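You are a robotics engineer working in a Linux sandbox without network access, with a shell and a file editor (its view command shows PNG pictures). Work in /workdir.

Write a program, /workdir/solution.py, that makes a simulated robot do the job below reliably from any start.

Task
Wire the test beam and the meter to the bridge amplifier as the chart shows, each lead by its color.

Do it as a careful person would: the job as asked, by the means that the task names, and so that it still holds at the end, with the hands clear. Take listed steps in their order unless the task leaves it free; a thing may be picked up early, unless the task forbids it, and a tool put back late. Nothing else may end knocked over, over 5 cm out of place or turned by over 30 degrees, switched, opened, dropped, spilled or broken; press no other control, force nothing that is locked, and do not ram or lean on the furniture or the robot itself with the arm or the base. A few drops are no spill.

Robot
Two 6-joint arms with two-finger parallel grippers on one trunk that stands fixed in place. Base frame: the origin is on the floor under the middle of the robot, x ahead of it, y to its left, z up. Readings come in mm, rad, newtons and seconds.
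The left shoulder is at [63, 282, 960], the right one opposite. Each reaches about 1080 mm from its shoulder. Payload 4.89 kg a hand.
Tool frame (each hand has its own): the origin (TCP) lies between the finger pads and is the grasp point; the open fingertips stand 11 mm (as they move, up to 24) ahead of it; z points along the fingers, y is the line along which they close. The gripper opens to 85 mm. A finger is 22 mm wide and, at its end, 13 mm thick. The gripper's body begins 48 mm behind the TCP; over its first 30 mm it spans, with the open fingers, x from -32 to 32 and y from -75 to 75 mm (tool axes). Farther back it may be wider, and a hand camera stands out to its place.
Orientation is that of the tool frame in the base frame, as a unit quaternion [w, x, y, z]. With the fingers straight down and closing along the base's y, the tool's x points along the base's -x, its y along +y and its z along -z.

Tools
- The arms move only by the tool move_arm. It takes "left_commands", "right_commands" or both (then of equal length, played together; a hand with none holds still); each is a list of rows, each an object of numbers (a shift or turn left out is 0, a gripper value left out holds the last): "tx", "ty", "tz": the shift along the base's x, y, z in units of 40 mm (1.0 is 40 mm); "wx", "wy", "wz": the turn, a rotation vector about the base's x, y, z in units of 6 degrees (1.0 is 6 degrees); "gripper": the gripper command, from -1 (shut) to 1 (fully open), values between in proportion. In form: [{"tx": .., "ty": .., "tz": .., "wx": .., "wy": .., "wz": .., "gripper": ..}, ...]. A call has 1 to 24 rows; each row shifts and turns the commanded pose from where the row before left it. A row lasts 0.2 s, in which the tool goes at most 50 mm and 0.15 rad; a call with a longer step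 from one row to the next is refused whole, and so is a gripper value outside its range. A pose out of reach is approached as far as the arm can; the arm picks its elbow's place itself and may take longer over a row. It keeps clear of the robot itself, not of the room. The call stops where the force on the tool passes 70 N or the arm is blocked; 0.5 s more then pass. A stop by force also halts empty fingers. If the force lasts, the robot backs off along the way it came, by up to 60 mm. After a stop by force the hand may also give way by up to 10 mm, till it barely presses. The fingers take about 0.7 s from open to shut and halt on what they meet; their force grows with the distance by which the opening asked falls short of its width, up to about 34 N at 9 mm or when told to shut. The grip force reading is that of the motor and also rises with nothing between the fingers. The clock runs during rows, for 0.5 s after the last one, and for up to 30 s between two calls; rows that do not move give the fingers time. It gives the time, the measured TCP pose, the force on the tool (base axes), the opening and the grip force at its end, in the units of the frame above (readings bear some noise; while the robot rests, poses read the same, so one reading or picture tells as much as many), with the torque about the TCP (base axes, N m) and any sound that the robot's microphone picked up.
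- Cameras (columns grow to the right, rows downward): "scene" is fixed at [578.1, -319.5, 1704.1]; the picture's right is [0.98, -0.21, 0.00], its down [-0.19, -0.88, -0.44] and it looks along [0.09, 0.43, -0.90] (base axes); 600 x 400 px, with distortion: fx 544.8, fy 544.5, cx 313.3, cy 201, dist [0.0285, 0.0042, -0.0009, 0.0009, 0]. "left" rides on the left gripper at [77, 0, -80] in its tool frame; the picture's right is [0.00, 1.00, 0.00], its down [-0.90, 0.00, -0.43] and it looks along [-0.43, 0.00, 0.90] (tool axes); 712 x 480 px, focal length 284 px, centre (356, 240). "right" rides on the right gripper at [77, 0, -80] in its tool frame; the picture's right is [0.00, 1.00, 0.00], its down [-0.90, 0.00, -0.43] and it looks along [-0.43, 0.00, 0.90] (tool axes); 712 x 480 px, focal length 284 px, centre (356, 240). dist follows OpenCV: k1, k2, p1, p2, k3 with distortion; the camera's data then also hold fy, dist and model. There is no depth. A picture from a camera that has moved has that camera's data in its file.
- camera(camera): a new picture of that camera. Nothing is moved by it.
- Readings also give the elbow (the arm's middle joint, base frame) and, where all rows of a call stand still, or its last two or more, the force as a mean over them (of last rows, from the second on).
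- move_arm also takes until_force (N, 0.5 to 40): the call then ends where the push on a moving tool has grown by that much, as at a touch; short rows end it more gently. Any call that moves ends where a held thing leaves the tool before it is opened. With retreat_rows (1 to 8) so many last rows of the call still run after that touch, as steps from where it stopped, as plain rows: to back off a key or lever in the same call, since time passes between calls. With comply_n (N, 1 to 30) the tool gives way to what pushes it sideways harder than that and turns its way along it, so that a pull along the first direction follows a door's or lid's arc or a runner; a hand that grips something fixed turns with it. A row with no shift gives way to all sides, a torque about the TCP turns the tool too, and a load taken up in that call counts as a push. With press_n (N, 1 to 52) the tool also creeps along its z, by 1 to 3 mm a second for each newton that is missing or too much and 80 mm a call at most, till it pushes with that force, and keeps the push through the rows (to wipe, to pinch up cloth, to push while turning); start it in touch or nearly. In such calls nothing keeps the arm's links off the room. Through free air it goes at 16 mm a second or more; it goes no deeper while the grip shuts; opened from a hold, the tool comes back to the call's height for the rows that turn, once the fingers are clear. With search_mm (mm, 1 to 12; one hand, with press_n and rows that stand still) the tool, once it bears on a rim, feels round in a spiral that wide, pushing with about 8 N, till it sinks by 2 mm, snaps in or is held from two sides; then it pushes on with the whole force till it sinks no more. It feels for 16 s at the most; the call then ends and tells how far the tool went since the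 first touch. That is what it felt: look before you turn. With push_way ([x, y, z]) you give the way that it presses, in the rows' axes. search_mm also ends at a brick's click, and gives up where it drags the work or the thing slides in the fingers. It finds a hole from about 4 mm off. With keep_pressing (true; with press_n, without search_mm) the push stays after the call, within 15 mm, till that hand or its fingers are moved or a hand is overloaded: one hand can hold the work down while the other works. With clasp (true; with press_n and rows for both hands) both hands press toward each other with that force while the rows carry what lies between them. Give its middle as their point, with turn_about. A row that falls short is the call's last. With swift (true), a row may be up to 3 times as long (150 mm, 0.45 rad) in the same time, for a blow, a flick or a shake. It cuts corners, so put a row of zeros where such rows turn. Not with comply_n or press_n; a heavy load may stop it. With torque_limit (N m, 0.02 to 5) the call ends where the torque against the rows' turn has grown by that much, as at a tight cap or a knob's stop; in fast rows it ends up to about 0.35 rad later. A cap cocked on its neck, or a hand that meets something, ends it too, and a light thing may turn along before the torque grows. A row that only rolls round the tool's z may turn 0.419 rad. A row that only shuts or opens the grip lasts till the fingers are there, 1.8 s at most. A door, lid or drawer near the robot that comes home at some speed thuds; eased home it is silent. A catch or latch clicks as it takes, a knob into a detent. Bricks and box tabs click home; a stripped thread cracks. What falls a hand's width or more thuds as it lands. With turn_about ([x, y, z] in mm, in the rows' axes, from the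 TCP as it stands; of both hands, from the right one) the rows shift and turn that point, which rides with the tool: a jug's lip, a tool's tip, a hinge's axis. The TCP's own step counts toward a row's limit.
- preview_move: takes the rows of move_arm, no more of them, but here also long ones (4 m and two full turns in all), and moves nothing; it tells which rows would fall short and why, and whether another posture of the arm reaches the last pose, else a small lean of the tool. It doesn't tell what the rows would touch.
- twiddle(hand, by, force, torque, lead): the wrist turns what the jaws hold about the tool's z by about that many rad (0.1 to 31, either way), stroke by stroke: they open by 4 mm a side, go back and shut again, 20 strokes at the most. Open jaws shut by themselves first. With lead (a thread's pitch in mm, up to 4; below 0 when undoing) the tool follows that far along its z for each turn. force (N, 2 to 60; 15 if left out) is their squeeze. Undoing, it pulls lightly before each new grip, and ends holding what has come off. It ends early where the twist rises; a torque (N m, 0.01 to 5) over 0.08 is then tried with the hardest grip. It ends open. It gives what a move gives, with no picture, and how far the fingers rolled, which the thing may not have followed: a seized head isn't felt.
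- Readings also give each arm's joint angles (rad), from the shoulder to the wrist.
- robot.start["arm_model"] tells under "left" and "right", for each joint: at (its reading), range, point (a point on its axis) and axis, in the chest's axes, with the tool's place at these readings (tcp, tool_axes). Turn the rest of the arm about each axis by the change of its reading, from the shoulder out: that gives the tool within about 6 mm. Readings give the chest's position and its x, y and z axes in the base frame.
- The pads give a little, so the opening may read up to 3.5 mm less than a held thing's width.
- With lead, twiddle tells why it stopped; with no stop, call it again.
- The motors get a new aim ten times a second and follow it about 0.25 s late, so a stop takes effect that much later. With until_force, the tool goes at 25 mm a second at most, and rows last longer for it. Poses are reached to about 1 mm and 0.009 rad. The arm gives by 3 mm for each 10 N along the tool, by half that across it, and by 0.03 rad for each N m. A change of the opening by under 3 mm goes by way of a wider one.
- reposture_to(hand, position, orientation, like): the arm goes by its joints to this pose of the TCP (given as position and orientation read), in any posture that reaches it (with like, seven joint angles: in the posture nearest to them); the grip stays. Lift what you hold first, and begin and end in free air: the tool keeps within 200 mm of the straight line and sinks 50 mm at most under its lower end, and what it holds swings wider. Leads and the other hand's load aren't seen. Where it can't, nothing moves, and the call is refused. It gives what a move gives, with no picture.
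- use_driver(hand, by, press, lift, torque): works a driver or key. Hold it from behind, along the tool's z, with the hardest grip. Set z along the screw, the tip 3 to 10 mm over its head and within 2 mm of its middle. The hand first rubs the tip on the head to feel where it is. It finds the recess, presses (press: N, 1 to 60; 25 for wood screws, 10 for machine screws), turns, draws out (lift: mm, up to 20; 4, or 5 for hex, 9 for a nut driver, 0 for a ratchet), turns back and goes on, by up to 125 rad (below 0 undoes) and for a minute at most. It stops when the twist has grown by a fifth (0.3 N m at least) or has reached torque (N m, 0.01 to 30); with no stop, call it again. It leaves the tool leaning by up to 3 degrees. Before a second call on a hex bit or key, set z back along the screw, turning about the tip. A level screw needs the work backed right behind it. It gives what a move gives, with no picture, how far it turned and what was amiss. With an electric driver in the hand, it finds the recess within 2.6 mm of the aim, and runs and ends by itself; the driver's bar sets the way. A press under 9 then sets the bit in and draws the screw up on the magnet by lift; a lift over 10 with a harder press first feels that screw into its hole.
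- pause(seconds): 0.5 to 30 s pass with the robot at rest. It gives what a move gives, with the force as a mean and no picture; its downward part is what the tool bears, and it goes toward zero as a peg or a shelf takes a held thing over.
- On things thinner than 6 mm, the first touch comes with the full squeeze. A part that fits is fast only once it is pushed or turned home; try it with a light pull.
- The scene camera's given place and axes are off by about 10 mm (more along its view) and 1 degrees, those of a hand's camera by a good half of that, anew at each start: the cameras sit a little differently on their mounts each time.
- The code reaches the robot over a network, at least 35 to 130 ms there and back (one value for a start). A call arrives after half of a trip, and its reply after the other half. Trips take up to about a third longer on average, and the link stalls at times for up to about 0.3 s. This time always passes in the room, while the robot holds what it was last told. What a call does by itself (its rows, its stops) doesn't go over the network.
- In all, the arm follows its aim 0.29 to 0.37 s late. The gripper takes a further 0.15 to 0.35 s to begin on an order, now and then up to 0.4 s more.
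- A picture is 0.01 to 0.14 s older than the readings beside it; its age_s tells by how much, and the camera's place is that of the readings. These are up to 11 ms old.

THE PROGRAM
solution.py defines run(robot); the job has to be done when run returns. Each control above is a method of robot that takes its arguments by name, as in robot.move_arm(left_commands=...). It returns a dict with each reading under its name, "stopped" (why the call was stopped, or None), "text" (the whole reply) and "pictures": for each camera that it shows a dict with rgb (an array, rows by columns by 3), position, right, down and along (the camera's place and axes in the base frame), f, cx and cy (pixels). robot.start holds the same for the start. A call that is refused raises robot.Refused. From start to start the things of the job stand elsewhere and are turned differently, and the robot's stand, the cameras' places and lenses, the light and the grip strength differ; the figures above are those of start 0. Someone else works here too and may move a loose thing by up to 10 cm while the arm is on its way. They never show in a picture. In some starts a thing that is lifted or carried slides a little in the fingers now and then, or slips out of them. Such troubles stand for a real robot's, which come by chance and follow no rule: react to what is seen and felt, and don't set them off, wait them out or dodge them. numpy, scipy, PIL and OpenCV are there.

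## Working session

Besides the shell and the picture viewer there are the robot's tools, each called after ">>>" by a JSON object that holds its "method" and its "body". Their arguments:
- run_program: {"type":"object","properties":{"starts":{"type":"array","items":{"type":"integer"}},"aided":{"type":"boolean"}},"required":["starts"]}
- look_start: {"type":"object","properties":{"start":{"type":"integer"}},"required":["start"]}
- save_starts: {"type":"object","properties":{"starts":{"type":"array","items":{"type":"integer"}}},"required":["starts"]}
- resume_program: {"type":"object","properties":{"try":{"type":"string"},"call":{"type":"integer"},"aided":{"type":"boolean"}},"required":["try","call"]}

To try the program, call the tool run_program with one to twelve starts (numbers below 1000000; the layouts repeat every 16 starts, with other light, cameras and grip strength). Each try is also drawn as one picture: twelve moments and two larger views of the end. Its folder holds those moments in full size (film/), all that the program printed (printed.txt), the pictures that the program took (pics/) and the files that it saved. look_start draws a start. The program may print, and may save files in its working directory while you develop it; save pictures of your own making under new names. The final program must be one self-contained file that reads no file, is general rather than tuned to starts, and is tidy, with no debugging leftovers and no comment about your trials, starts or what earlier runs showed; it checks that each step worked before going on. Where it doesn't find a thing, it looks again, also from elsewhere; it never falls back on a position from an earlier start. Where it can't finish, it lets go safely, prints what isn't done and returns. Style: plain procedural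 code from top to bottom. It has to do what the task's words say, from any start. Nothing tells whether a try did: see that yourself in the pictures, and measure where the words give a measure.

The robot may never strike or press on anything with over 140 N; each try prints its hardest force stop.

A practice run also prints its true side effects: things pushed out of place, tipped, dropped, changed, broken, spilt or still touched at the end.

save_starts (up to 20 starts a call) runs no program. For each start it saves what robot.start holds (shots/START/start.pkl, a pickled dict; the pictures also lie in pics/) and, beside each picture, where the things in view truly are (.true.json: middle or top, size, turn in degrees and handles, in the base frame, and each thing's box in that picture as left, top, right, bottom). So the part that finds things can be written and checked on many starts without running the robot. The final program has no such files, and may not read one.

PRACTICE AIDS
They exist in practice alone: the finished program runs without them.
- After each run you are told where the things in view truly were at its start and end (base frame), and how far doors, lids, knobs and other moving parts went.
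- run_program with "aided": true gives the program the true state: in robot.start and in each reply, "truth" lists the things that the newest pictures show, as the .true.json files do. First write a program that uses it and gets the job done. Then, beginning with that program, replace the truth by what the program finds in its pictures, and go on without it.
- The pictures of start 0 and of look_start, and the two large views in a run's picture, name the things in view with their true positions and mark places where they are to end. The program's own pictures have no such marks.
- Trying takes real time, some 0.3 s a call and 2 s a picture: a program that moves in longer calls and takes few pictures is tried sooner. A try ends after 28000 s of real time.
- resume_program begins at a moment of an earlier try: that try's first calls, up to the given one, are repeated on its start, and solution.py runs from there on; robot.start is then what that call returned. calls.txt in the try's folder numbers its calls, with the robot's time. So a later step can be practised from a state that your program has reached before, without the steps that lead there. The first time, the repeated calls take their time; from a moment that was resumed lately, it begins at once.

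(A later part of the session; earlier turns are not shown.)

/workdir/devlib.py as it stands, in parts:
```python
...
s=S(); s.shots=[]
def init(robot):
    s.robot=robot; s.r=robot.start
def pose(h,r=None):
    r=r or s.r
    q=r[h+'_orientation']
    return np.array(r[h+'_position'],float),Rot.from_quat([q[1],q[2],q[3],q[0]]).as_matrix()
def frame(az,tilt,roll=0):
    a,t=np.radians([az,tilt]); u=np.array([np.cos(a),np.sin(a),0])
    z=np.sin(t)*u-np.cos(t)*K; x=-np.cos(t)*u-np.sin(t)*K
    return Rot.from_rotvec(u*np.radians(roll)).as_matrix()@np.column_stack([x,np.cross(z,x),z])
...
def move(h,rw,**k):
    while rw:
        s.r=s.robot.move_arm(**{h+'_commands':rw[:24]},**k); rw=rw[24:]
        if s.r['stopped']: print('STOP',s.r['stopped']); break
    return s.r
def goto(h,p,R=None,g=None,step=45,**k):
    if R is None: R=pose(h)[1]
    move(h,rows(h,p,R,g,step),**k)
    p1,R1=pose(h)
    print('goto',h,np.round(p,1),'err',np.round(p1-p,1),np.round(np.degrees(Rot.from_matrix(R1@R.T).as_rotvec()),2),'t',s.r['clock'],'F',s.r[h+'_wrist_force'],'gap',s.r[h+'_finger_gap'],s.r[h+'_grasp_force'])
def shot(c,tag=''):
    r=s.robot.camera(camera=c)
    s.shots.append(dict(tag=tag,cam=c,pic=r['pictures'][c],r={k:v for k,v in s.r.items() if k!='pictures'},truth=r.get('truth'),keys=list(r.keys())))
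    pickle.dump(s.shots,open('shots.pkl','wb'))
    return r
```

```bash
cd /workdir; ls -R runs/002_start0 | head -60; cut -c1-400 runs/002_start0/printed.txt | head -60; cat runs/002_start0/calls.txt | cut -c1-200 | head
```

```text
runs/002_start0:
calls.txt
film
film.png
pics
printed.txt
shots.pkl
solution.py

runs/002_start0/film:
00_0s.png
01_5s.png
02_5s.png
03_11s.png
04_11s.png
05_16s.png
06_16s.png
07_24s.png
08_24s.png
09_25s.png
10_25s.png
11_25s.png

runs/002_start0/pics:
000_left.json
000_left.png
000_right.json
000_right.png
000_scene.json
000_scene.png
004_right.json
004_right.png
006_right.json
006_right.png
008_right.json
008_right.png
010_right.json
010_right.png
013_right.json
013_right.png
015_right.json
015_right.png
017_right.json
017_right.png
019_right.json
019_right.png
022_right.json
022_right.png
024_right.json
024_right.png
027_right.json
027_right.png
028_scene.json
028_scene.png
/workdir/runs/002_start0
['Refused', 'start']
goto left [ 450  420 1150] err [ 1.  -0.3  1.2] [-0.11 -0.34  0.  ] t 2.1 F [0.7, -0.3, 0.9] gap 85.2 0.0
clock: 2.1
left_position: [451.0, 419.7, 1151.2]
left_orientation: [0.003, 0.0, 1.0, -0.001]
left_wrist_force: [0.7, -0.3, 0.9]
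left_torque: [-0.05, -0.02, -0.02]
left_finger_gap: 85.2
left_grasp_force: 0.0
left_joint angles: [-0.351, -0.298, 0.0, 1.801, 1.506, 1.567, -0.351]
left_elbow: [-55.6, 369.4, 1364.8]
right_position: [657.7, -334.4, 1078.9]
right_orientation: [0.0, 0.0, 1.0, 0.0]
right_wrist_force: [0.5, 0.2, -0.2]
right_torque: [-0.04, -0.06, -0.03]
right_finger_gap: 85.0
right_grasp_force: 0.0
right_joint angles: [-0.082, 0.237, 0.0, 1.466, 1.703, 1.571, -0.082]
right_elbow: [158.9, -421.7, 1372.4]
left joints allow a turn about the tool's z of: [2.618, -3.316]
chest position: [-0.0, 0.0, 960.0]
chest axes: [[1.0, 0.0001, 0.0], [-0.0001, 1.0, -0.0001], [0.0, 0.0001, 1.0]]
dict_keys(['stopped', 'text', 'clock', 'left_position', 'left_orientation', 'left_wrist_force', 'left_torque', 'left_finger_gap', 'left_grasp_force', 'left_joint angles', 'left_elbow', 'right_position', 'right_orientation', 'right_wrist_force', 'right_torque', 'right_finger_gap', 'right_grasp_force', 'right_joint angles', 'right_elbow', "left joints allow a turn about the tool's z of", 'chest posi
goto right [ 650 -120 1050] err [ 0.1 -0.7 -0.2] [-0.24  0.08  0.16] t 5.3 F [0.8, -0.4, 0.2] gap 85.0 0.2
taken
dict_keys(['stopped', 'text', 'taken', 'truth', 'pictures'])
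[{'name': 'red lead', 'centre': [612.0, -109.0, 743.0], 'corners': [[609.0, -23.0, 746.0], [545.0, -55.0, 746.0], [599.0, -166.0, 742.0], [662.0, -141.0, 742.0]], 'top_z': 746.0}, {'name': 'red plug', 'centre': [531.0, -26.0, 746.0], 'size': [13.0, 13.0, 48.0], 'yaw': 27.0, 'tilt': 90, 'foot_top_z': [740.0, 753.0]}, {'name': 'red plug', 'centre': [595.0, 6.0, 746.0], 'size': [13.0, 13.0, 48.0], 'y
goto right [ 650 -100  950] err [-0.2  0.4  0.6] [-0.13  0.01 -0.08] t 6.8 F [-0.2, 0.1, -0.1] gap 85.0 0.0
goto right [650 -50 850] err [-0.1  1.2 -0.2] [0.25 0.06 0.1 ] t 8.2 F [0.3, -0.1, 0.5] gap 85.0 0.1
goto right [560  40 830] err [ 0.   0.  -1.2] [-0.   -0.07 -0.36] t 9.7 F [0.4, 0.3, 0.1] gap 85.0 0.1
goto right [560  60 800] err [-0.2 -1.1  1.1] [ 0.07 -0.1   0.05] t 11.2 F [0.6, -0.3, -0.2] gap 85.0 0.1
goto right [760  30 830] err [ 0.3 -0.2 -0.9] [-0.    0.23  0.4 ] t 13.1 F [-0.2, -0.2, 0.8] gap 85.0 0.0
goto right [760  40 800] err [-0.5 -0.7 -0.2] [ 0.07 -0.14 -0.31] t 14.4 F [-1.1, -0.3, 0.2] gap 85.0 0.0
goto right [700 -10 810] err [-0.2  1.8 -0.1] [ 0.08  0.08 -0.11] t 16.2 F [-0.1, -0.6, -1.2] gap 21.1 0.1
goto right [700 -10 810] err [ 1.1 -0.3  0.2] [ 0.01  0.16 -0.11] t 17.9 F [0.0, -0.6, -1.0] gap 0.0 25.7
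goto right [700 -10 810] err [ 0.3 -1.2  1.2] [0.   0.   0.23] t 21.0 F [1.0, 0.2, -0.9] gap 43.4 0.0
goto right [ 700   50 1050] err [-0.7  0.6  0. ] [-0.   -0.11 -0.2 ] t 24.3 F [0.2, -0.3, 0.6] gap 84.7 0.0
1 2.1 s move_arm
2 5.3 s move_arm
3 5.4 s camera
4 6.8 s move_arm
5 6.9 s camera
6 8.2 s move_arm
7 8.4 s camera
8 9.7 s move_arm
9 9.8 s camera
10 11.2 s move_arm
```

```bash
cd /workdir; cat > mont.py <<'EOF'
import sys,cv2,numpy as np
def mont(files,out,cols=2,scale=1.0):
    ims=[cv2.imread(f) if isinstance(f,str) else f for f in files]
    ims=[cv2.resize(i,None,fx=scale,fy=scale,interpolation=cv2.INTER_CUBIC if scale>1 else cv2.INTER_AREA) for i in ims]
    h=max(i.shape[0] for i in ims); w=max(i.shape[1] for i in ims)
    rows=(len(ims)+cols-1)//cols
    M=np.zeros((rows*h,cols*w,3),np.uint8)
    for k,i in enumerate(ims): M[k//cols*h:k//cols*h+i.shape[0],k%cols*w:k%cols*w+i.shape[1]]=i
    cv2.imwrite(out,M)
if __name__=='__main__':
    mont(sys.argv[4:],sys.argv[1],int(sys.argv[2]),float(sys.argv[3]))
EOF
P=runs/002_start0/pics; python3 mont.py v/a.png 2 1.25 $P/004_right.png $P/006_right.png $P/008_right.png $P/027_right.png;  python3 mont.py v/b.png 2 1.25 $P/010_right.png $P/013_right.png $P/017_right.png $P/019_right.png $P/022_right.png $P/024_right.png
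```

```text
(no output)
```

View /workdir/v/a.png

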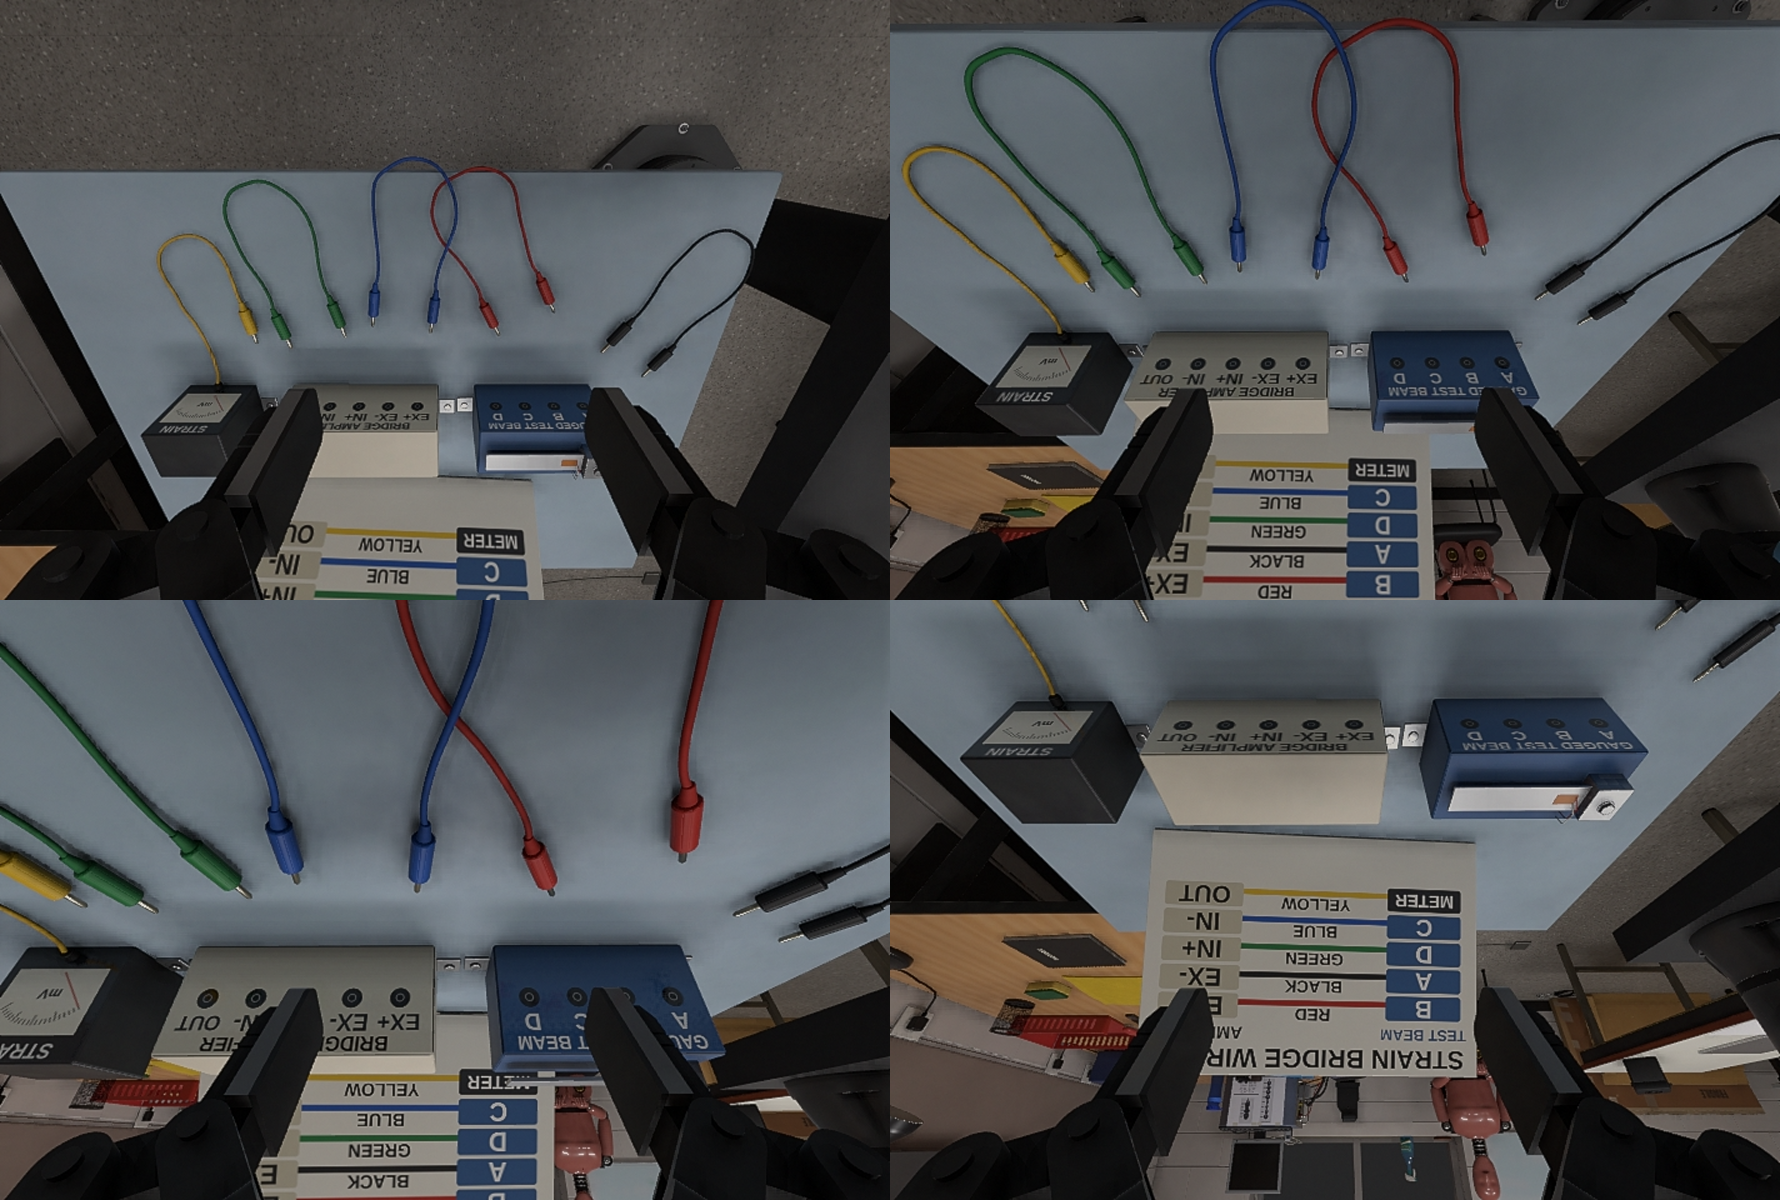

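View /workdir/v/b.png

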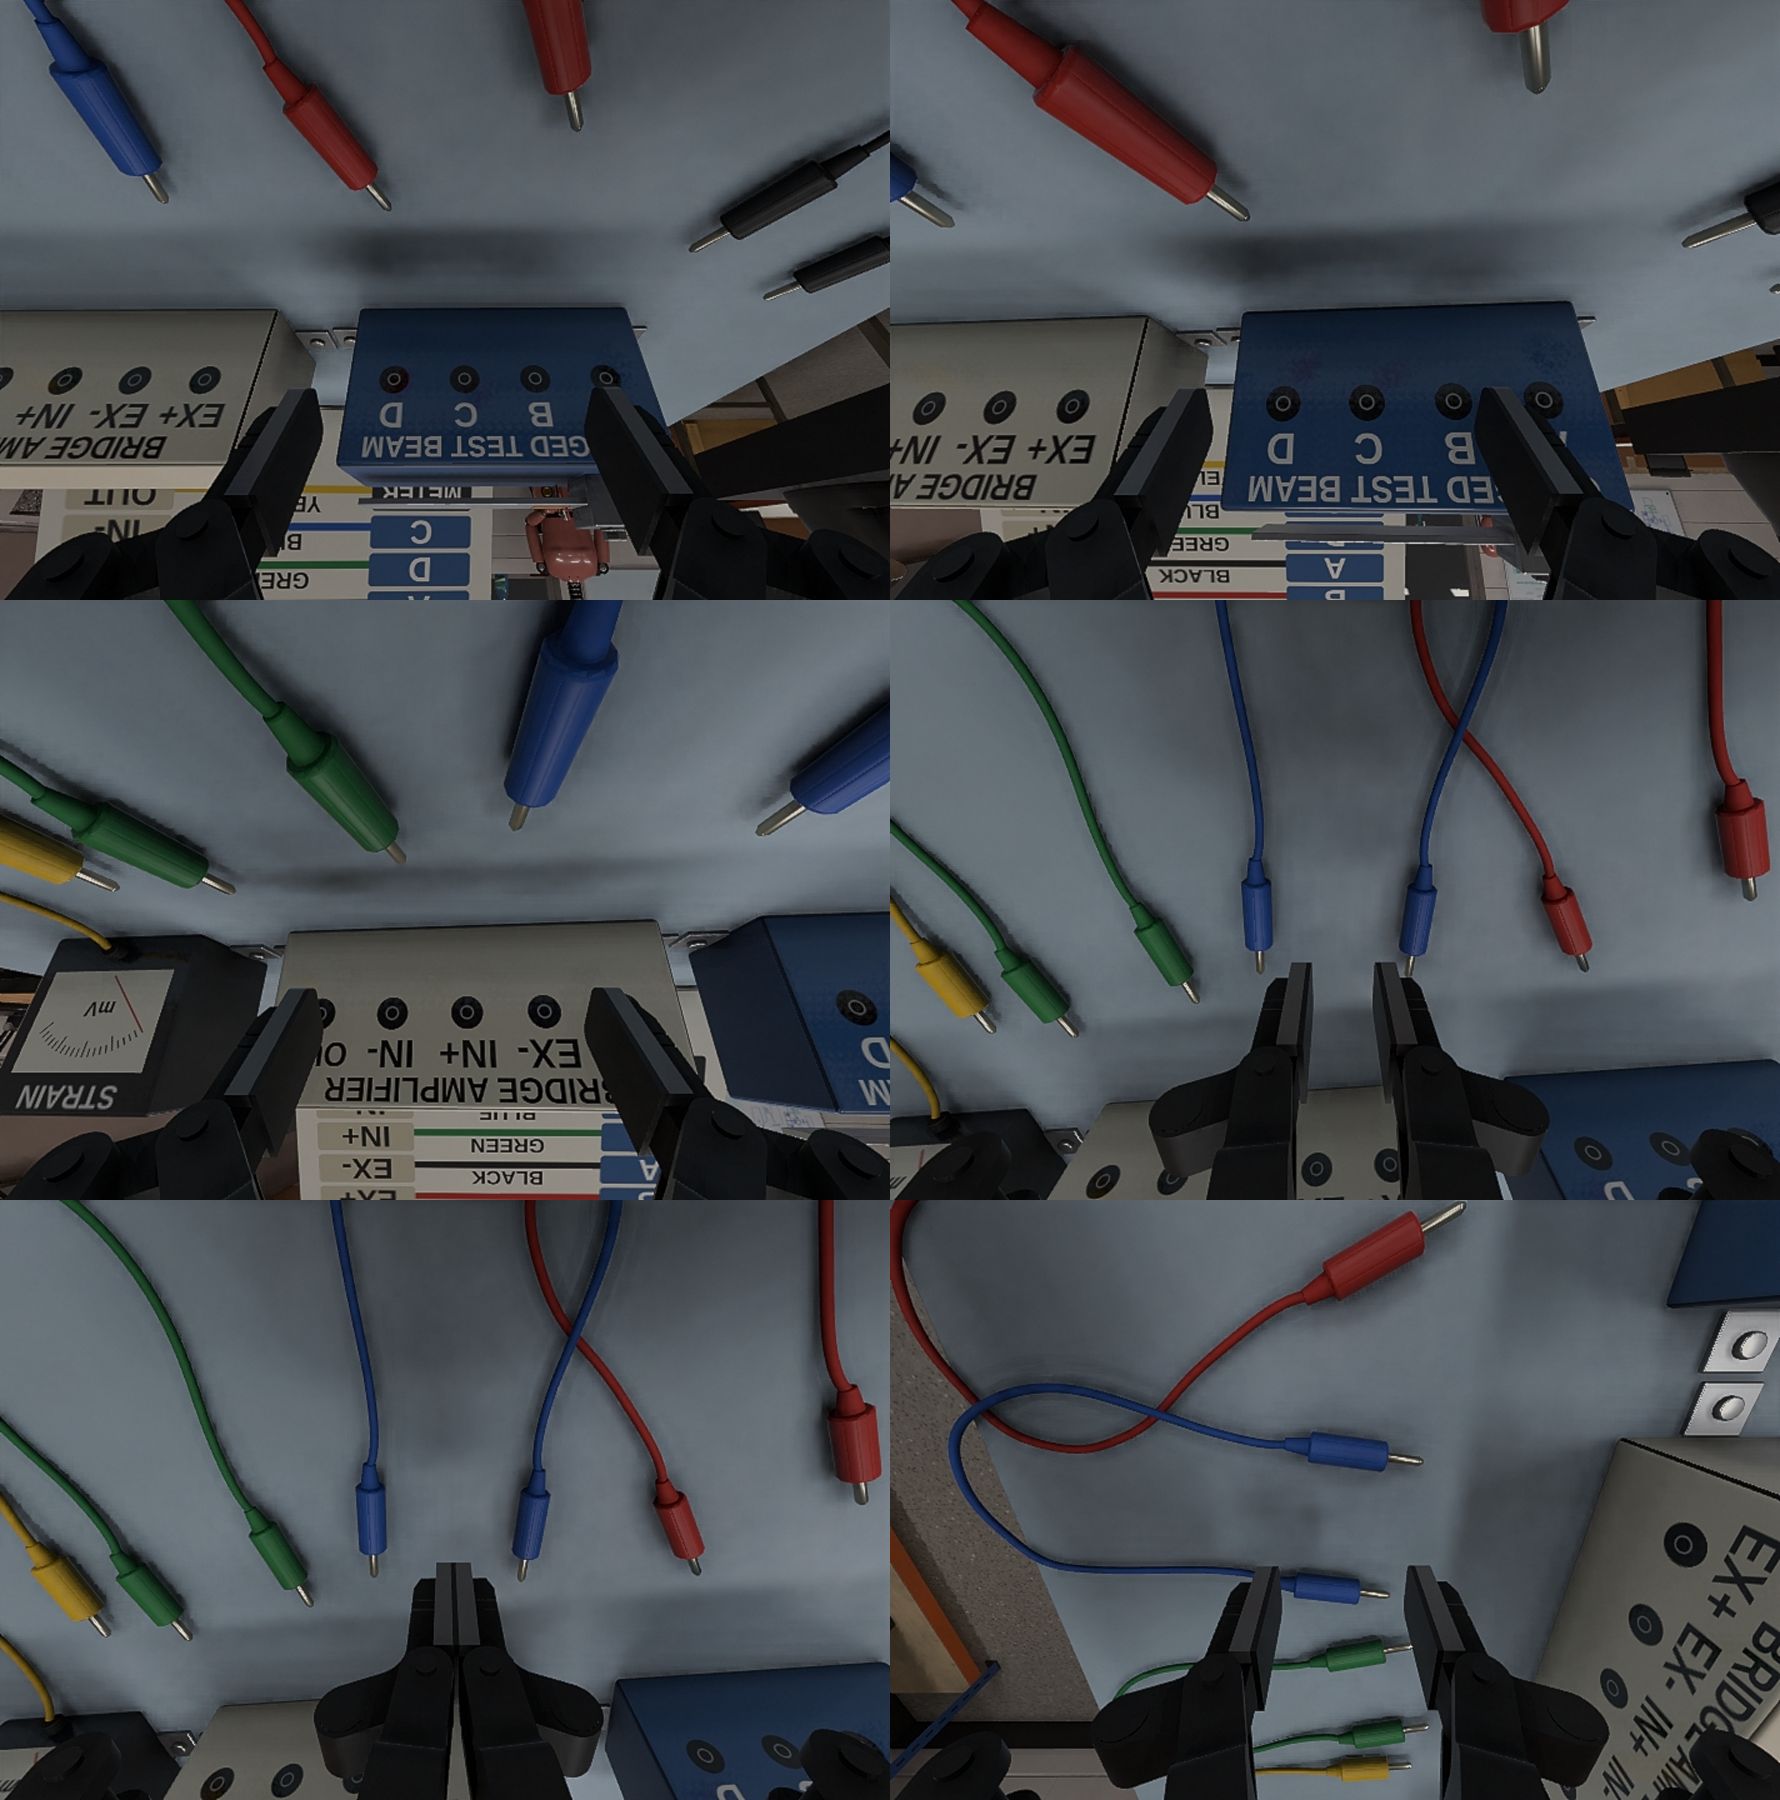

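```bash
cd /workdir; cat > m1.py <<'EOF'
import pickle,numpy as np,cv2
from devlib import *
from scipy.optimize import least_squares
sh=pickle.load(open('runs/002_start0/shots.pkl','rb'))
for x in sh[:3]:
    p,R=pose('right',x['r']); c=x['pic']
    print(R.T@(c['position']-p), (R.T@np.column_stack([c['right'],c['down'],c['along']])).round(4).tolist(),c['f'],c['age_s'])
# rough clicks (1.25x montage coords)
names='A B C D EX+ EX- IN+ IN- OUT'.split()
obs={0:((0,0),{'B':(555,406),'C':(525,406),'D':(496,406),'EX+':(417,406),'EX-':(388,406),'IN+':(359,406)}),
1:((890,0),{'A':(1502,362),'B':(1467,363),'C':(1432,363),'D':(1397,363),'EX+':(1303,363),'EX-':(1268,363),'IN+':(1233,363),'IN-':(1198,363),'OUT':(1163,364)}),
2:((0,600),{'A':(672,996),'D':(529,997),'EX+':(400,997),'EX-':(352,998),'IN-':(256,998),'OUT':(207,999)}),
10:((890,600),{'A':(1599,722),'B':(1556,723),'C':(1512,723),'D':(1469,723),'EX+':(1354,724),'EX-':(1311,724),'IN+':(1269,725),'IN-':(1226,725),'OUT':(1183,725)}),
3:((0,0),{'B':(535,378),'C':(464,379),'D':(394,379),'EX+':(205,379),'EX-':(135,380),'IN+':(65,381)}),
4:((890,0),{'B':(1454,400),'C':(1367,402),'D':(1283,403),'EX+':(1073,406),'EX-':(1000,406),'IN+':(929,407)}),
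6:((0,600),{'D':(857,1007),'EX-':(544,1011),'IN+':(467,1012),'IN-':(392,1013)}),
7:((890,600),{'D':(1593,1153),'C':(1676,1145),'EX-':(1317,1168),'IN-':(1102,1180)}),
9:((890,1200),{'EX+':(1685,1544),'EX-':(1646,1624),'IN+':(1614,1688)}),
}
def refine(rgb,uv):
    g=rgb.astype(np.float32).max(2)
    x,y=int(round(uv[0])),int(round(uv[1])); r=22
    x0,y0=max(x-r,0),max(y-r,0)
    P=cv2.resize(g[y0:y+r+1,x0:x+r+1],None,fx=4,fy=4,interpolation=cv2.INTER_CUBIC)
    c=((uv[0]-x0+.5)*4,(uv[1]-y0+.5)*4)
    bg=np.median(P); m=(P<bg*.72).astype(np.uint8)
    cs,_=cv2.findContours(m,cv2.RETR_EXTERNAL,cv2.CHAIN_APPROX_NONE)
    for k in cs:
        if cv2.pointPolygonTest(k,c,False)>0 and len(k)>5:
            e=cv2.fitEllipse(k); q=np.array(e[0])
            q=(q+.5)/4-.5+[x0,y0]
            if np.linalg.norm(q-uv)<1.5: return q,np.array(e[1])/4
    return np.array(uv),None
O=[]
for i,(o,d) in obs.items():
    for n,uv in d.items():
        uv=(np.array(uv)-o+.5)/1.25-.5
        q,e=refine(sh[i]['pic']['rgb'],uv); O.append((i,names.index(n),q,e))
def cam(i,x):
    c=sh[i]['pic']; C=np.column_stack([c['right'],c['down'],c['along']])
    return c['position']+C@x[:3],C@Rot.from_rotvec(x[3:6]).as_matrix()
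def res(x,pp):
    P=x[6:].reshape(-1,3); out=[]
    for i,n,q,e in O:
        p,C=cam(i,x); v=C.T@(P[n]-p); out+=list(v[:2]/v[2]*283.6+np.array([356,240])-pp-q)
    return np.r_[out,x[:3]/20,x[3:6]/.04]
for pp in (0,.5):
    x0=np.r_[np.zeros(6),np.array([[500+40*k,140,785] for k in range(9)]).ravel()]
    r=least_squares(res,x0,args=(pp,),loss='soft_l1',f_scale=.4); print(pp,np.std(r.fun[:-6]),r.x[:3],np.degrees(r.x[3:6])); P=r.x[6:].reshape(-1,3); print(P.round(2)); print(np.linalg.norm(np.diff(P,axis=0),axis=1).round(2))
cov=np.linalg.inv(r.jac.T@r.jac)*.25**2; print(np.sqrt(np.diag(cov))[:9].round(4))
for (i,n,q,e),rr in zip(O,r.fun[:-6].reshape(-1,2)):
    p,C=cam(i,r.x); z=(C.T@(P[n]-p))[2]
    if i in(3,4,6,9): print(i,names[n],rr.round(2),None if e is None else (e*z/283.6).round(1))
pickle.dump((r.x,P),open('v/cal0.pkl','wb'))
EOF
python3 m1.py
```

```text
[ 76.43859629  -0.37188521 -79.27712595] [[-0.0014, -0.903, -0.4297], [1.0, -0.0012, -0.0009], [0.0004, -0.4298, 0.903]] 283.6 0.04
[ 77.36209003  -0.82696489 -78.67943286] [[-0.0012, -0.9011, -0.4336], [1.0, -0.0009, -0.0013], [0.0007, -0.4336, 0.9011]] 283.6 0.019
[ 77.11051182  -0.88652508 -78.78275852] [[-0.0008, -0.9029, -0.4299], [1.0, -0.0006, -0.0004], [-0.0, -0.4299, 0.9029]] 283.6 0.041
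0 5.425257958164807 [-3.17358118 -3.9194466   2.62671037] [0.11562879 0.17928437 0.14606083]
[[482.44 105.07 784.12]
 [518.09 105.27 783.93]
 [553.96 104.79 784.07]
 [590.   105.41 783.95]
 [687.01 105.67 783.76]
 [723.06 105.7  783.77]
 [759.05 105.72 783.71]
 [795.15 105.51 784.14]
 [830.86 105.31 784.11]]
[35.65 35.88 36.04 97.01 36.05 35.99 36.1  35.71]
0.5 5.4143036498657136 [-3.11174521 -3.98943881  2.56718537] [0.20002911 0.09329169 0.1575019 ]
[[482.35 105.18 784.06]
 [517.99 105.3  783.9 ]
 [553.86 104.79 784.05]
 [589.95 105.58 783.82]
 [686.91 105.53 783.82]
 [722.97 105.55 783.79]
 [758.94 105.5  783.77]
 [795.01 105.29 784.22]
 [830.7  105.01 784.26]]
[35.65 35.87 36.1  96.95 36.06 35.97 36.07 35.69]
[1.943e-01 2.668e-01 2.207e-01 5.000e-04 4.000e-04 3.000e-04 3.756e-01
 4.042e-01 4.080e-01]
3 B [-0.26 -0.01] [13.4 15.8]
3 C [-0.15 -0.2 ] [14.1 15.1]
3 D [-0.39 -0.11] [13.9 15.5]
3 EX+ [-0.24 -0.02] [11.9 17.9]
3 EX- [-0.33 -0.07] [11.3 19. ]
3 IN+ [-0.38 -0.19] [10.7 20. ]
4 B [0.16 0.02] [14.3 16.2]
4 C [0.31 0.2 ] [15.  15.3]
4 D [0.14 0.01] [14.5 15.7]
4 EX+ [0.07 0.06] [12.6 17.5]
4 EX- [ 0.02 -0.  ] [11.9 18.2]
4 IN+ [ 0.   -0.07] [11.3 18.9]
6 D [0.01 0.19] [12.9 20. ]
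6 EX- [-0.02  0.13] [14.7 16.3]
6 IN+ [0.   0.09] [15.1 15.5]
6 IN- [-0.21  0.77] [14.5 15.8]
9 EX+ [-0.02  0.01] [14.1 15.8]
9 EX- [ 0.1  -0.06] [11.7 17.2]
9 IN+ [ 0.16 -0.22] [ 9.8 18.4]
```

```bash
cd /workdir; cat >> devlib.py <<'EOF'
def pause(t=.5):
    s.r=s.robot.pause(seconds=t); return s.r
def show(h,tag=''):
    r=s.r; print(tag,'t',r['clock'],'p',r[h+'_position'],'F',r[h+'_wrist_force'],'T',r[h+'_torque'],'gap',r[h+'_finger_gap'],r[h+'_grasp_force'],'stop',r['stopped'],[l for l in r['text'].split('\n') if not l.startswith(('left','right','chest','clock'))])
def G(mm): return mm/42.5-1
def grip(h,mm):
    s.r=s.robot.move_arm(**{h+'_commands':[{'gripper':G(mm)}]}); show(h,'grip')
EOF
cat > solution.py <<'EOF'
import sys,os
sys.path.insert(0,'/workdir')
from devlib import *
def run(robot):
    init(robot)
    goto('left',[400,150,1050])
    goto('left',[440,30,830],frame(0,35))
    goto('right',[630,50,950],frame(90,0),g=G(13))
    goto('right',[630,65,775],frame(90,0)); pause(); show('right'); 
    move('right',rows('right',[630,65,750],frame(90,0),step=2),until_force=3); show('right','touch0'); pause(); show('right'); shot('left')
    goto('right',[630,55,785],frame(90,20)); pause()
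    move('right',rows('right',[630,55,750],frame(90,20),step=2),until_force=3); show('right','touch20'); pause(); show('right'); shot('left')
    az=117; u=np.array([np.cos(np.radians(az)),np.sin(np.radians(az)),0]); R=frame(az,20)
    c=np.array([595,6,746.5])-u*11
    # pad point 15 mm ahead of the TCP
    p=c-R[:,2]*14
    goto('right',p+[0,0,50],R,g=G(30)); pause(); shot('right')
    goto('right',p+[0,0,4],R,g=G(30)); pause(); shot('right'); shot('left')
    goto('right',p+[0,0,1],R); pause(); show('right')
    grip('right',0); pause(); show('right'); shot('right'); shot('left')
    goto('right',p+[0,0,45],R); pause(); show('right');shot('right'); shot('left')
    R=frame(90,20); u=np.array([0,1.,0]); S=np.array([687,105.6,783.9])
    tip=lambda d: S-u*(35+d)-R[:,2]*14+[0,0,1]
    goto('right',tip(15),R); pause(); show('right');shot('right')
    goto('left',[540,50,820],frame(10,35));pause(); shot('left')
    goto('right',tip(3),R); pause(); show('right');shot('right'); shot('left')
    for k in range(8):
        move('right',[dict(ty=3/40)]); pause(); show('right',f'in{k}')
        if abs(s.r['right_wrist_force'][1])>25: break
    shot('right'); shot('left')
    grip('right',24); shot('right'); shot('left')
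    goto('right',tip(0)+[0,-10,60],R); pause(); shot('right'); shot('left')
    goto('right',[650,-100,950],frame(90,20),g=1); r=shot('right'); print(r['truth'])
EOF
```

```text
(no output)
```

>>> {"method": "run_program", "body": {"starts": [0], "aided": true}}

```text
start 0: the program ran to its end; ended at 65 s after 67 calls; force stops 0; side effects: none; picture: runs/003_start0/film.png
truly, at the start (base frame, mm): red lead middle [612.0, -109.0, 743.0]; red plug middle [531.0, -26.0, 746.0], turned 27.0 degrees; red plug middle [595.0, 6.0, 746.0], turned 27.0 degrees; black lead middle [351.0, -43.0, 743.0]; black plug middle [379.0, 70.0, 746.0], turned -32.0 degrees; black plug middle [440.0, 32.0, 746.0], turned -32.0 degrees; green lead middle [841.0, -94.0, 743.0]; green plug middle [781.0, 5.0, 746.0], turned 13.0 degrees; green plug middle [850.0, 22.0, 746.0], turned 13.0 degrees; blue lead middle [686.0, -115.0, 744.0]; blue plug middle [666.0, -1.0, 746.0], turned -8.0 degrees; blue plug middle [737.0, -10.0, 746.0], turned -8.0 degrees; yellow lead middle [944.0, -27.0, 743.0]; yellow plug middle [890.0, 14.0, 746.0], turned 7.0 degrees; wiring chart middle [731.0, 372.0, 873.0], turned -4.0 degrees
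truly, at the end (base frame, mm): red lead middle [657.0, -62.0, 743.0]; red plug middle [529.0, -26.0, 747.0], turned 50.0 degrees; red plug middle [678.0, 79.0, 747.0], turned 5.0 degrees; black lead middle [351.0, -43.0, 743.0]; black plug middle [379.0, 70.0, 746.0], turned -32.0 degrees; black plug middle [440.0, 32.0, 746.0], turned -32.0 degrees; green lead middle [841.0, -94.0, 743.0]; green plug middle [781.0, 5.0, 746.0], turned 13.0 degrees; green plug middle [850.0, 22.0, 746.0], turned 13.0 degrees; blue lead middle [712.0, -112.0, 743.0]; blue plug middle [674.0, 6.0, 747.0], turned 11.0 degrees; blue plug middle [737.0, -10.0, 747.0], turned 2.0 degrees; yellow lead middle [944.0, -27.0, 743.0]; yellow plug middle [890.0, 14.0, 746.0], turned 7.0 degrees; wiring chart middle [731.0, 372.0, 873.0], turned -4.0 degrees
 []
goto right [687.   55.8 858.1] err [-0.1 -0.6 -0.8] [0.11 0.04 0.25] t 61.7 F [-0.5, -0.6, 0.6] gap 23.7 0.1
goto right [ 650 -100  950] err [ 0.1 -0.9 -1.2] [-0.05 -0.01 -0.41] t 64.8 F [-0.2, 0.0, 0.3] gap 85.3 0.0
[{'name': 'red lead', 'centre': [657.0, -62.0, 743.0], 'corners': [[681.0, 47.0, 747.0], [553.0, -46.0, 747.0], [642.0, -122.0, 744.0], [711.0, -69.0, 743.0]], 'top_z': 747.0}, {'name': 'red plug', 'centre': [529.0, -26.0, 747.0], 'size': [13.0, 13.0, 48.0], 'yaw': 50.0, 'tilt': 90, 'foot_top_z': [740.0, 753.0]}, {'name': 'red plug', 'centre': [678.0, 79.0, 747.0], 'size': [13.0, 13.0, 48.0], 'yaw': 5.0, 'tilt': 90, 'foot_top_z': [740.0, 753.0]}, {'name': 'black lead', 'centre': [351.0, -43.0, 743.0], 'corners': [[362.0, 42.0, 746.0], [301.0, -69.0, 742.0], [350.0, -103.0, 742.0], [423.0, 4.0, 746.0]], 'top_z': 746.0}, {'name': 'black plug', 'centre': [379.0, 70.0, 746.0], 'size': [13.0, 13.0, 48.0], 'yaw': -32.0, 'tilt': 90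, 'foot_top_z': [740.0, 753.0]}, {'name': 'black plug', 'centre': [440.0, 32.0, 746.0], 'size': [13.0, 13.0, 48.0], 'yaw': -32.0, 'tilt': 90, 'foot_top_z': [740.0, 753.0]}, {'name': 'green lead', 'centre': [841.0, -94.0, 743.0], 'corners': [[858.0, -9.0, 746.0], [788.0, -26.0, 746.0], [824.0, -148.0, 742.0], [883.0, -137.0, 742.0]], 'top_z': 746.0}, {'name': 'green plug', 'centre': [781.0, 5.0, 746.0], 'size': [13.0, 13.0, 48.0], 'yaw': 13.0, 'tilt': 90, 'foot_top_z': [740.0, 753.0]}, {'name': 'green plug', 'centre': [850.0, 22.0, 746.0], 'size': [13.0, 13.0, 48.0], 'yaw': 13.0, 'tilt': 90, 'foot_top_z': [740.0, 753.0]}, {'name': 'blue lead', 'centre': [712.0, -112.0, 743.0], 'corners': [[738.0, -42.0, 747.0], [680.0, -25.0, 747.0], [693.0, -168.0, 742.0], [750.0, -161.0, 742.0]], 'top_z': 747.0}, {'name': 'blue plug', 'centre': [674.0, 6.0, 747.0], 'size': [13.0, 13.0, 48.0], 'yaw': 11.0, 'tilt': 90, 'foot_top_z': [740.0, 753.0]}, {'name': 'blue plug', 'centre': [737.0, -10.0, 747.0], 'size': [13.0, 13.0, 48.0], 'yaw': 2.0, 'tilt': 90, 'foot_top_z': [740.0, 753.0]}, {'name': 'yellow lead', 'centre': [944.0, -27.0, 743.0], 'corners': [[950.0, 96.0, 750.0], [950.0, 96.0, 750.0], [918.0, -94.0, 742.0], [971.0, -81.0, 742.0]], 'top_z': 750.0}, {'name': 'yellow plug', 'centre': [890.0, 14.0, 746.0], 'size': [13.0, 13.0, 48.0], 'yaw': 7.0, 'tilt': 90, 'foot_top_z': [740.0, 753.0]}, {'name': 'wiring chart', 'centre': [731.0, 372.0, 873.0], 'size': [420.0, 193.0, 265.0], 'yaw': -4.0, 'tilt': 0, 'foot_top_z': [740.0, 1005.0]}]
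```

```bash
cd /workdir; cut -c1-260 runs/003_start0/printed.txt | head -60; ls runs/003_start0/pics/*.png | xargs -n1 basename | tr '\n' ' '; cat > sm.py <<'EOF'
import sys,pickle,cv2,numpy as np
from mont import mont
# sm.py run out cols scale idx[:x0,y0,x1,y1] ...
sh=pickle.load(open(sys.argv[1]+'/shots.pkl','rb')); ims=[]
for a in sys.argv[5:]:
    i,*b=a.split(':'); im=sh[int(i)]['pic']['rgb'][::-1,::-1,::-1] if sh[int(i)]['cam']!='scene' else sh[int(i)]['pic']['rgb'][...,::-1]
    if b: x0,y0,x1,y1=map(int,b[0].split(',')); im=im[y0:y1,x0:x1]
    ims.append((255*(im/255.)**.7).astype(np.uint8))
mont(ims,sys.argv[2],int(sys.argv[3]),float(sys.argv[4]))
EOF
python3 sm.py runs/003_start0 v/a.png 4 1.5 {2..17}:206,50,506,280
```

```text
goto left [ 400  150 1050] err [ 0.6  0.8 -0.1] [ 0.11 -0.23  0.  ] t 2.3 F [0.8, -0.5, 0.8] gap 85.2 0.0
goto left [440  30 830] err [-0.8  0.7 -0.4] [0.   0.31 0.  ] t 4.3 F [-0.1, 0.5, 0.5] gap 85.2 0.0
goto right [630  50 950] err [-1.4  0.6  1.2] [-0.16  0.16  0.  ] t 7.4 F [0.8, 0.4, 0.9] gap 13.1 0.2
goto right [630  65 775] err [ 0.4 -0.3 -1.9] [ 0.24 -0.08  0.  ] t 8.9 F [-0.1, 0.8, 0.0] gap 13.1 0.0
 t 10.1 p [630.3, 64.7, 773.3] F [-0.5, 0.7, 0.5] T [0.02, 0.01, -0.02] gap 13.1 0.0 stop None []
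STOP stopped in row 7 (right hand): the force on the tool changed by as much as was asked; the commanded pose now lies on the row's line, as far along as the tool got
touch0 t 12.1 p [631.6, 64.6, 764.3] F [0.8, 0.9, -0.1] T [-0.02, 0.03, 0.01] gap 13.1 0.1 stop stopped in row 7 (right hand): the force on the tool changed by as much as was asked; the commanded pose now lies on the row's line, as far along as the tool got ["
 t 13.2 p [631.6, 64.6, 764.4] F [-0.1, -0.5, -0.3] T [0.03, -0.01, -0.01] gap 13.1 0.0 stop None []
goto right [630  55 785] err [-0.7 -0.4  0.5] [-0.53  0.09 -0.07] t 14.6 F [0.0, -0.1, -1.4] gap 13.1 0.0
STOP stopped in row 11 (right hand): the force on the tool changed by as much as was asked; the commanded pose now lies on the row's line, as far along as the tool got
touch20 t 18.6 p [629.8, 54.1, 766.4] F [-0.5, -0.2, 0.0] T [-0.01, 0.01, 0.03] gap 13.1 0.0 stop stopped in row 11 (right hand): the force on the tool changed by as much as was asked; the commanded pose now lies on the row's line, as far along as the tool got
 t 19.7 p [629.8, 54.1, 766.4] F [-1.1, 0.1, 0.3] T [0.01, 0.01, 0.0] gap 13.1 0.0 stop None []
goto right [602.2  -8.1 809.7] err [-1.   0.4 -0.7] [0.36 0.   0.31] t 21.4 F [-0.7, -1.1, -0.1] gap 30.2 0.1
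goto right [602.2  -8.1 763.7] err [0.1 1.5 2. ] [-0.33 -0.32 -0.21] t 23.8 F [-2.3, 0.0, 7.6] gap 30.4 1.3
goto right [602.2  -8.1 760.7] err [0.4 1.2 5. ] [0.48 0.24 0.11] t 26.1 F [-6.0, 3.5, 17.7] gap 30.9 1.6
 t 27.2 p [602.6, -6.9, 765.7] F [-4.9, 4.0, 17.8] T [0.01, 0.21, -0.13] gap 30.9 1.2 stop None []
grip t 29.7 p [603.5, -8.0, 766.5] F [-6.3, -3.3, 19.7] T [-0.13, 0.16, 0.0] gap 13.1 29.0 stop None []
 t 30.8 p [603.5, -8.0, 766.5] F [-5.3, -1.8, 19.9] T [-0.1, 0.14, -0.01] gap 13.1 29.3 stop None []
goto right [602.2  -8.1 804.7] err [ 0.8 -1.1 -6. ] [-0.24 -0.   -0.01] t 32.1 F [-0.5, 0.6, 0.6] gap 13.1 28.8
 t 33.3 p [602.9, -9.0, 798.9] F [0.2, 0.1, 0.4] T [0.01, -0.03, 0.02] gap 13.1 29.0 stop None []
goto right [687.   50.8 798.1] err [-0.2  0.5  0.4] [ 0.03 -0.12 -0.27] t 35.3 F [0.2, 0.6, -0.3] gap 13.1 29.2
 t 36.4 p [686.8, 51.2, 798.5] F [0.3, -1.1, 0.5] T [-0.02, -0.02, 0.02] gap 13.1 28.9 stop None []
goto left [540  50 820] err [-1.2 -1.2 -0.9] [-0.13  0.05 -0.05] t 37.9 F [-1.2, -1.9, 0.2] gap 85.2 0.0
goto right [687.   62.8 798.1] err [-1.  -0.9  0.1] [-0.13 -0.04  0.24] t 40.0 F [-0.4, -0.5, -1.0] gap 13.1 28.3
 t 41.2 p [686.1, 61.9, 798.2] F [0.5, -0.3, 0.1] T [0.03, 0.02, 0.0] gap 13.1 28.5 stop None []
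in0 t 43.5 p [685.9, 64.6, 797.1] F [0.8, -1.2, -0.3] T [-0.07, -0.04, -0.02] gap 13.1 28.7 stop None []
in1 t 45.5 p [685.9, 64.9, 797.3] F [-0.8, -9.5, 0.7] T [-0.17, -0.02, 0.01] gap 13.1 29.0 stop None []
in2 t 47.6 p [685.8, 66.2, 796.8] F [0.7, -13.3, -0.2] T [-0.3, -0.04, 0.0] gap 13.1 28.5 stop None []
in3 t 49.6 p [685.8, 68.4, 795.8] F [0.2, -15.5, -0.9] T [-0.33, 0.03, 0.02] gap 13.1 28.5 stop None []
in4 t 51.7 p [686.1, 70.0, 795.9] F [-0.9, -15.8, -1.3] T [-0.36, 0.02, 0.02] gap 13.1 28.2 stop None []
STOP stopped in row 1 (right hand): the held thing left the tool; the commanded pose is now the measured one
in5 t 54.1 p [684.8, 80.4, 797.4] F [0.0, -0.6, -0.5] T [0.01, 0.01, 0.01] gap 0.0 27.5 stop None []
in6 t 56.2 p [684.3, 82.5, 797.2] F [-0.5, 0.0, 0.5] T [-0.01, -0.02, 0.03] gap 0.0 27.6 stop None []
in7 t 58.2 p [684.2, 86.4, 797.4] F [0.2, -1.1, -0.4] T [-0.04, 0.01, 0.0] gap 0.0 27.8 stop None []
grip t 60.0 p [684.2, 86.3, 797.6] F [-0.4, -0.3, 0.5] T [-0.02, 0.0, -0.01] gap 23.7 0.0 stop None []
goto right [687.   55.8 858.1] err [-0.1 -0.6 -0.8] [0.11 0.04 0.25] t 61.7 F [-0.5, -0.6, 0.6] gap 23.7 0.1
goto right [ 650 -100  950] err [ 0.1 -0.9 -1.2] [-0.05 -0.01 -0.41] t 64.8 F [-0.2, 0.0, 0.3] gap 85.3 0.0
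[{'name': 'red lead', 'centre': [657.0, -62.0, 743.0], 'corners': [[681.0, 47.0, 747.0], [553.0, -46.0, 747.0], [642.0, -122.0, 744.0], [711.0, -69.0, 743.0]], 'top_z': 747.0}, {'name': 'red plug', 'centre': [529.0, -26.0, 747.0], 'size': [13.0, 13.0, 48.0], '
000_left.png 000_right.png 000_scene.png 010_left.png 016_left.png 019_right.png 023_right.png 024_left.png 030_right.png 031_left.png 034_right.png 035_left.png 039_right.png 042_left.png 046_right.png 047_left.png 067_right.png 068_left.png 070_right.png 071_left.png 075_right.png 076_left.png 078_right.png 
```

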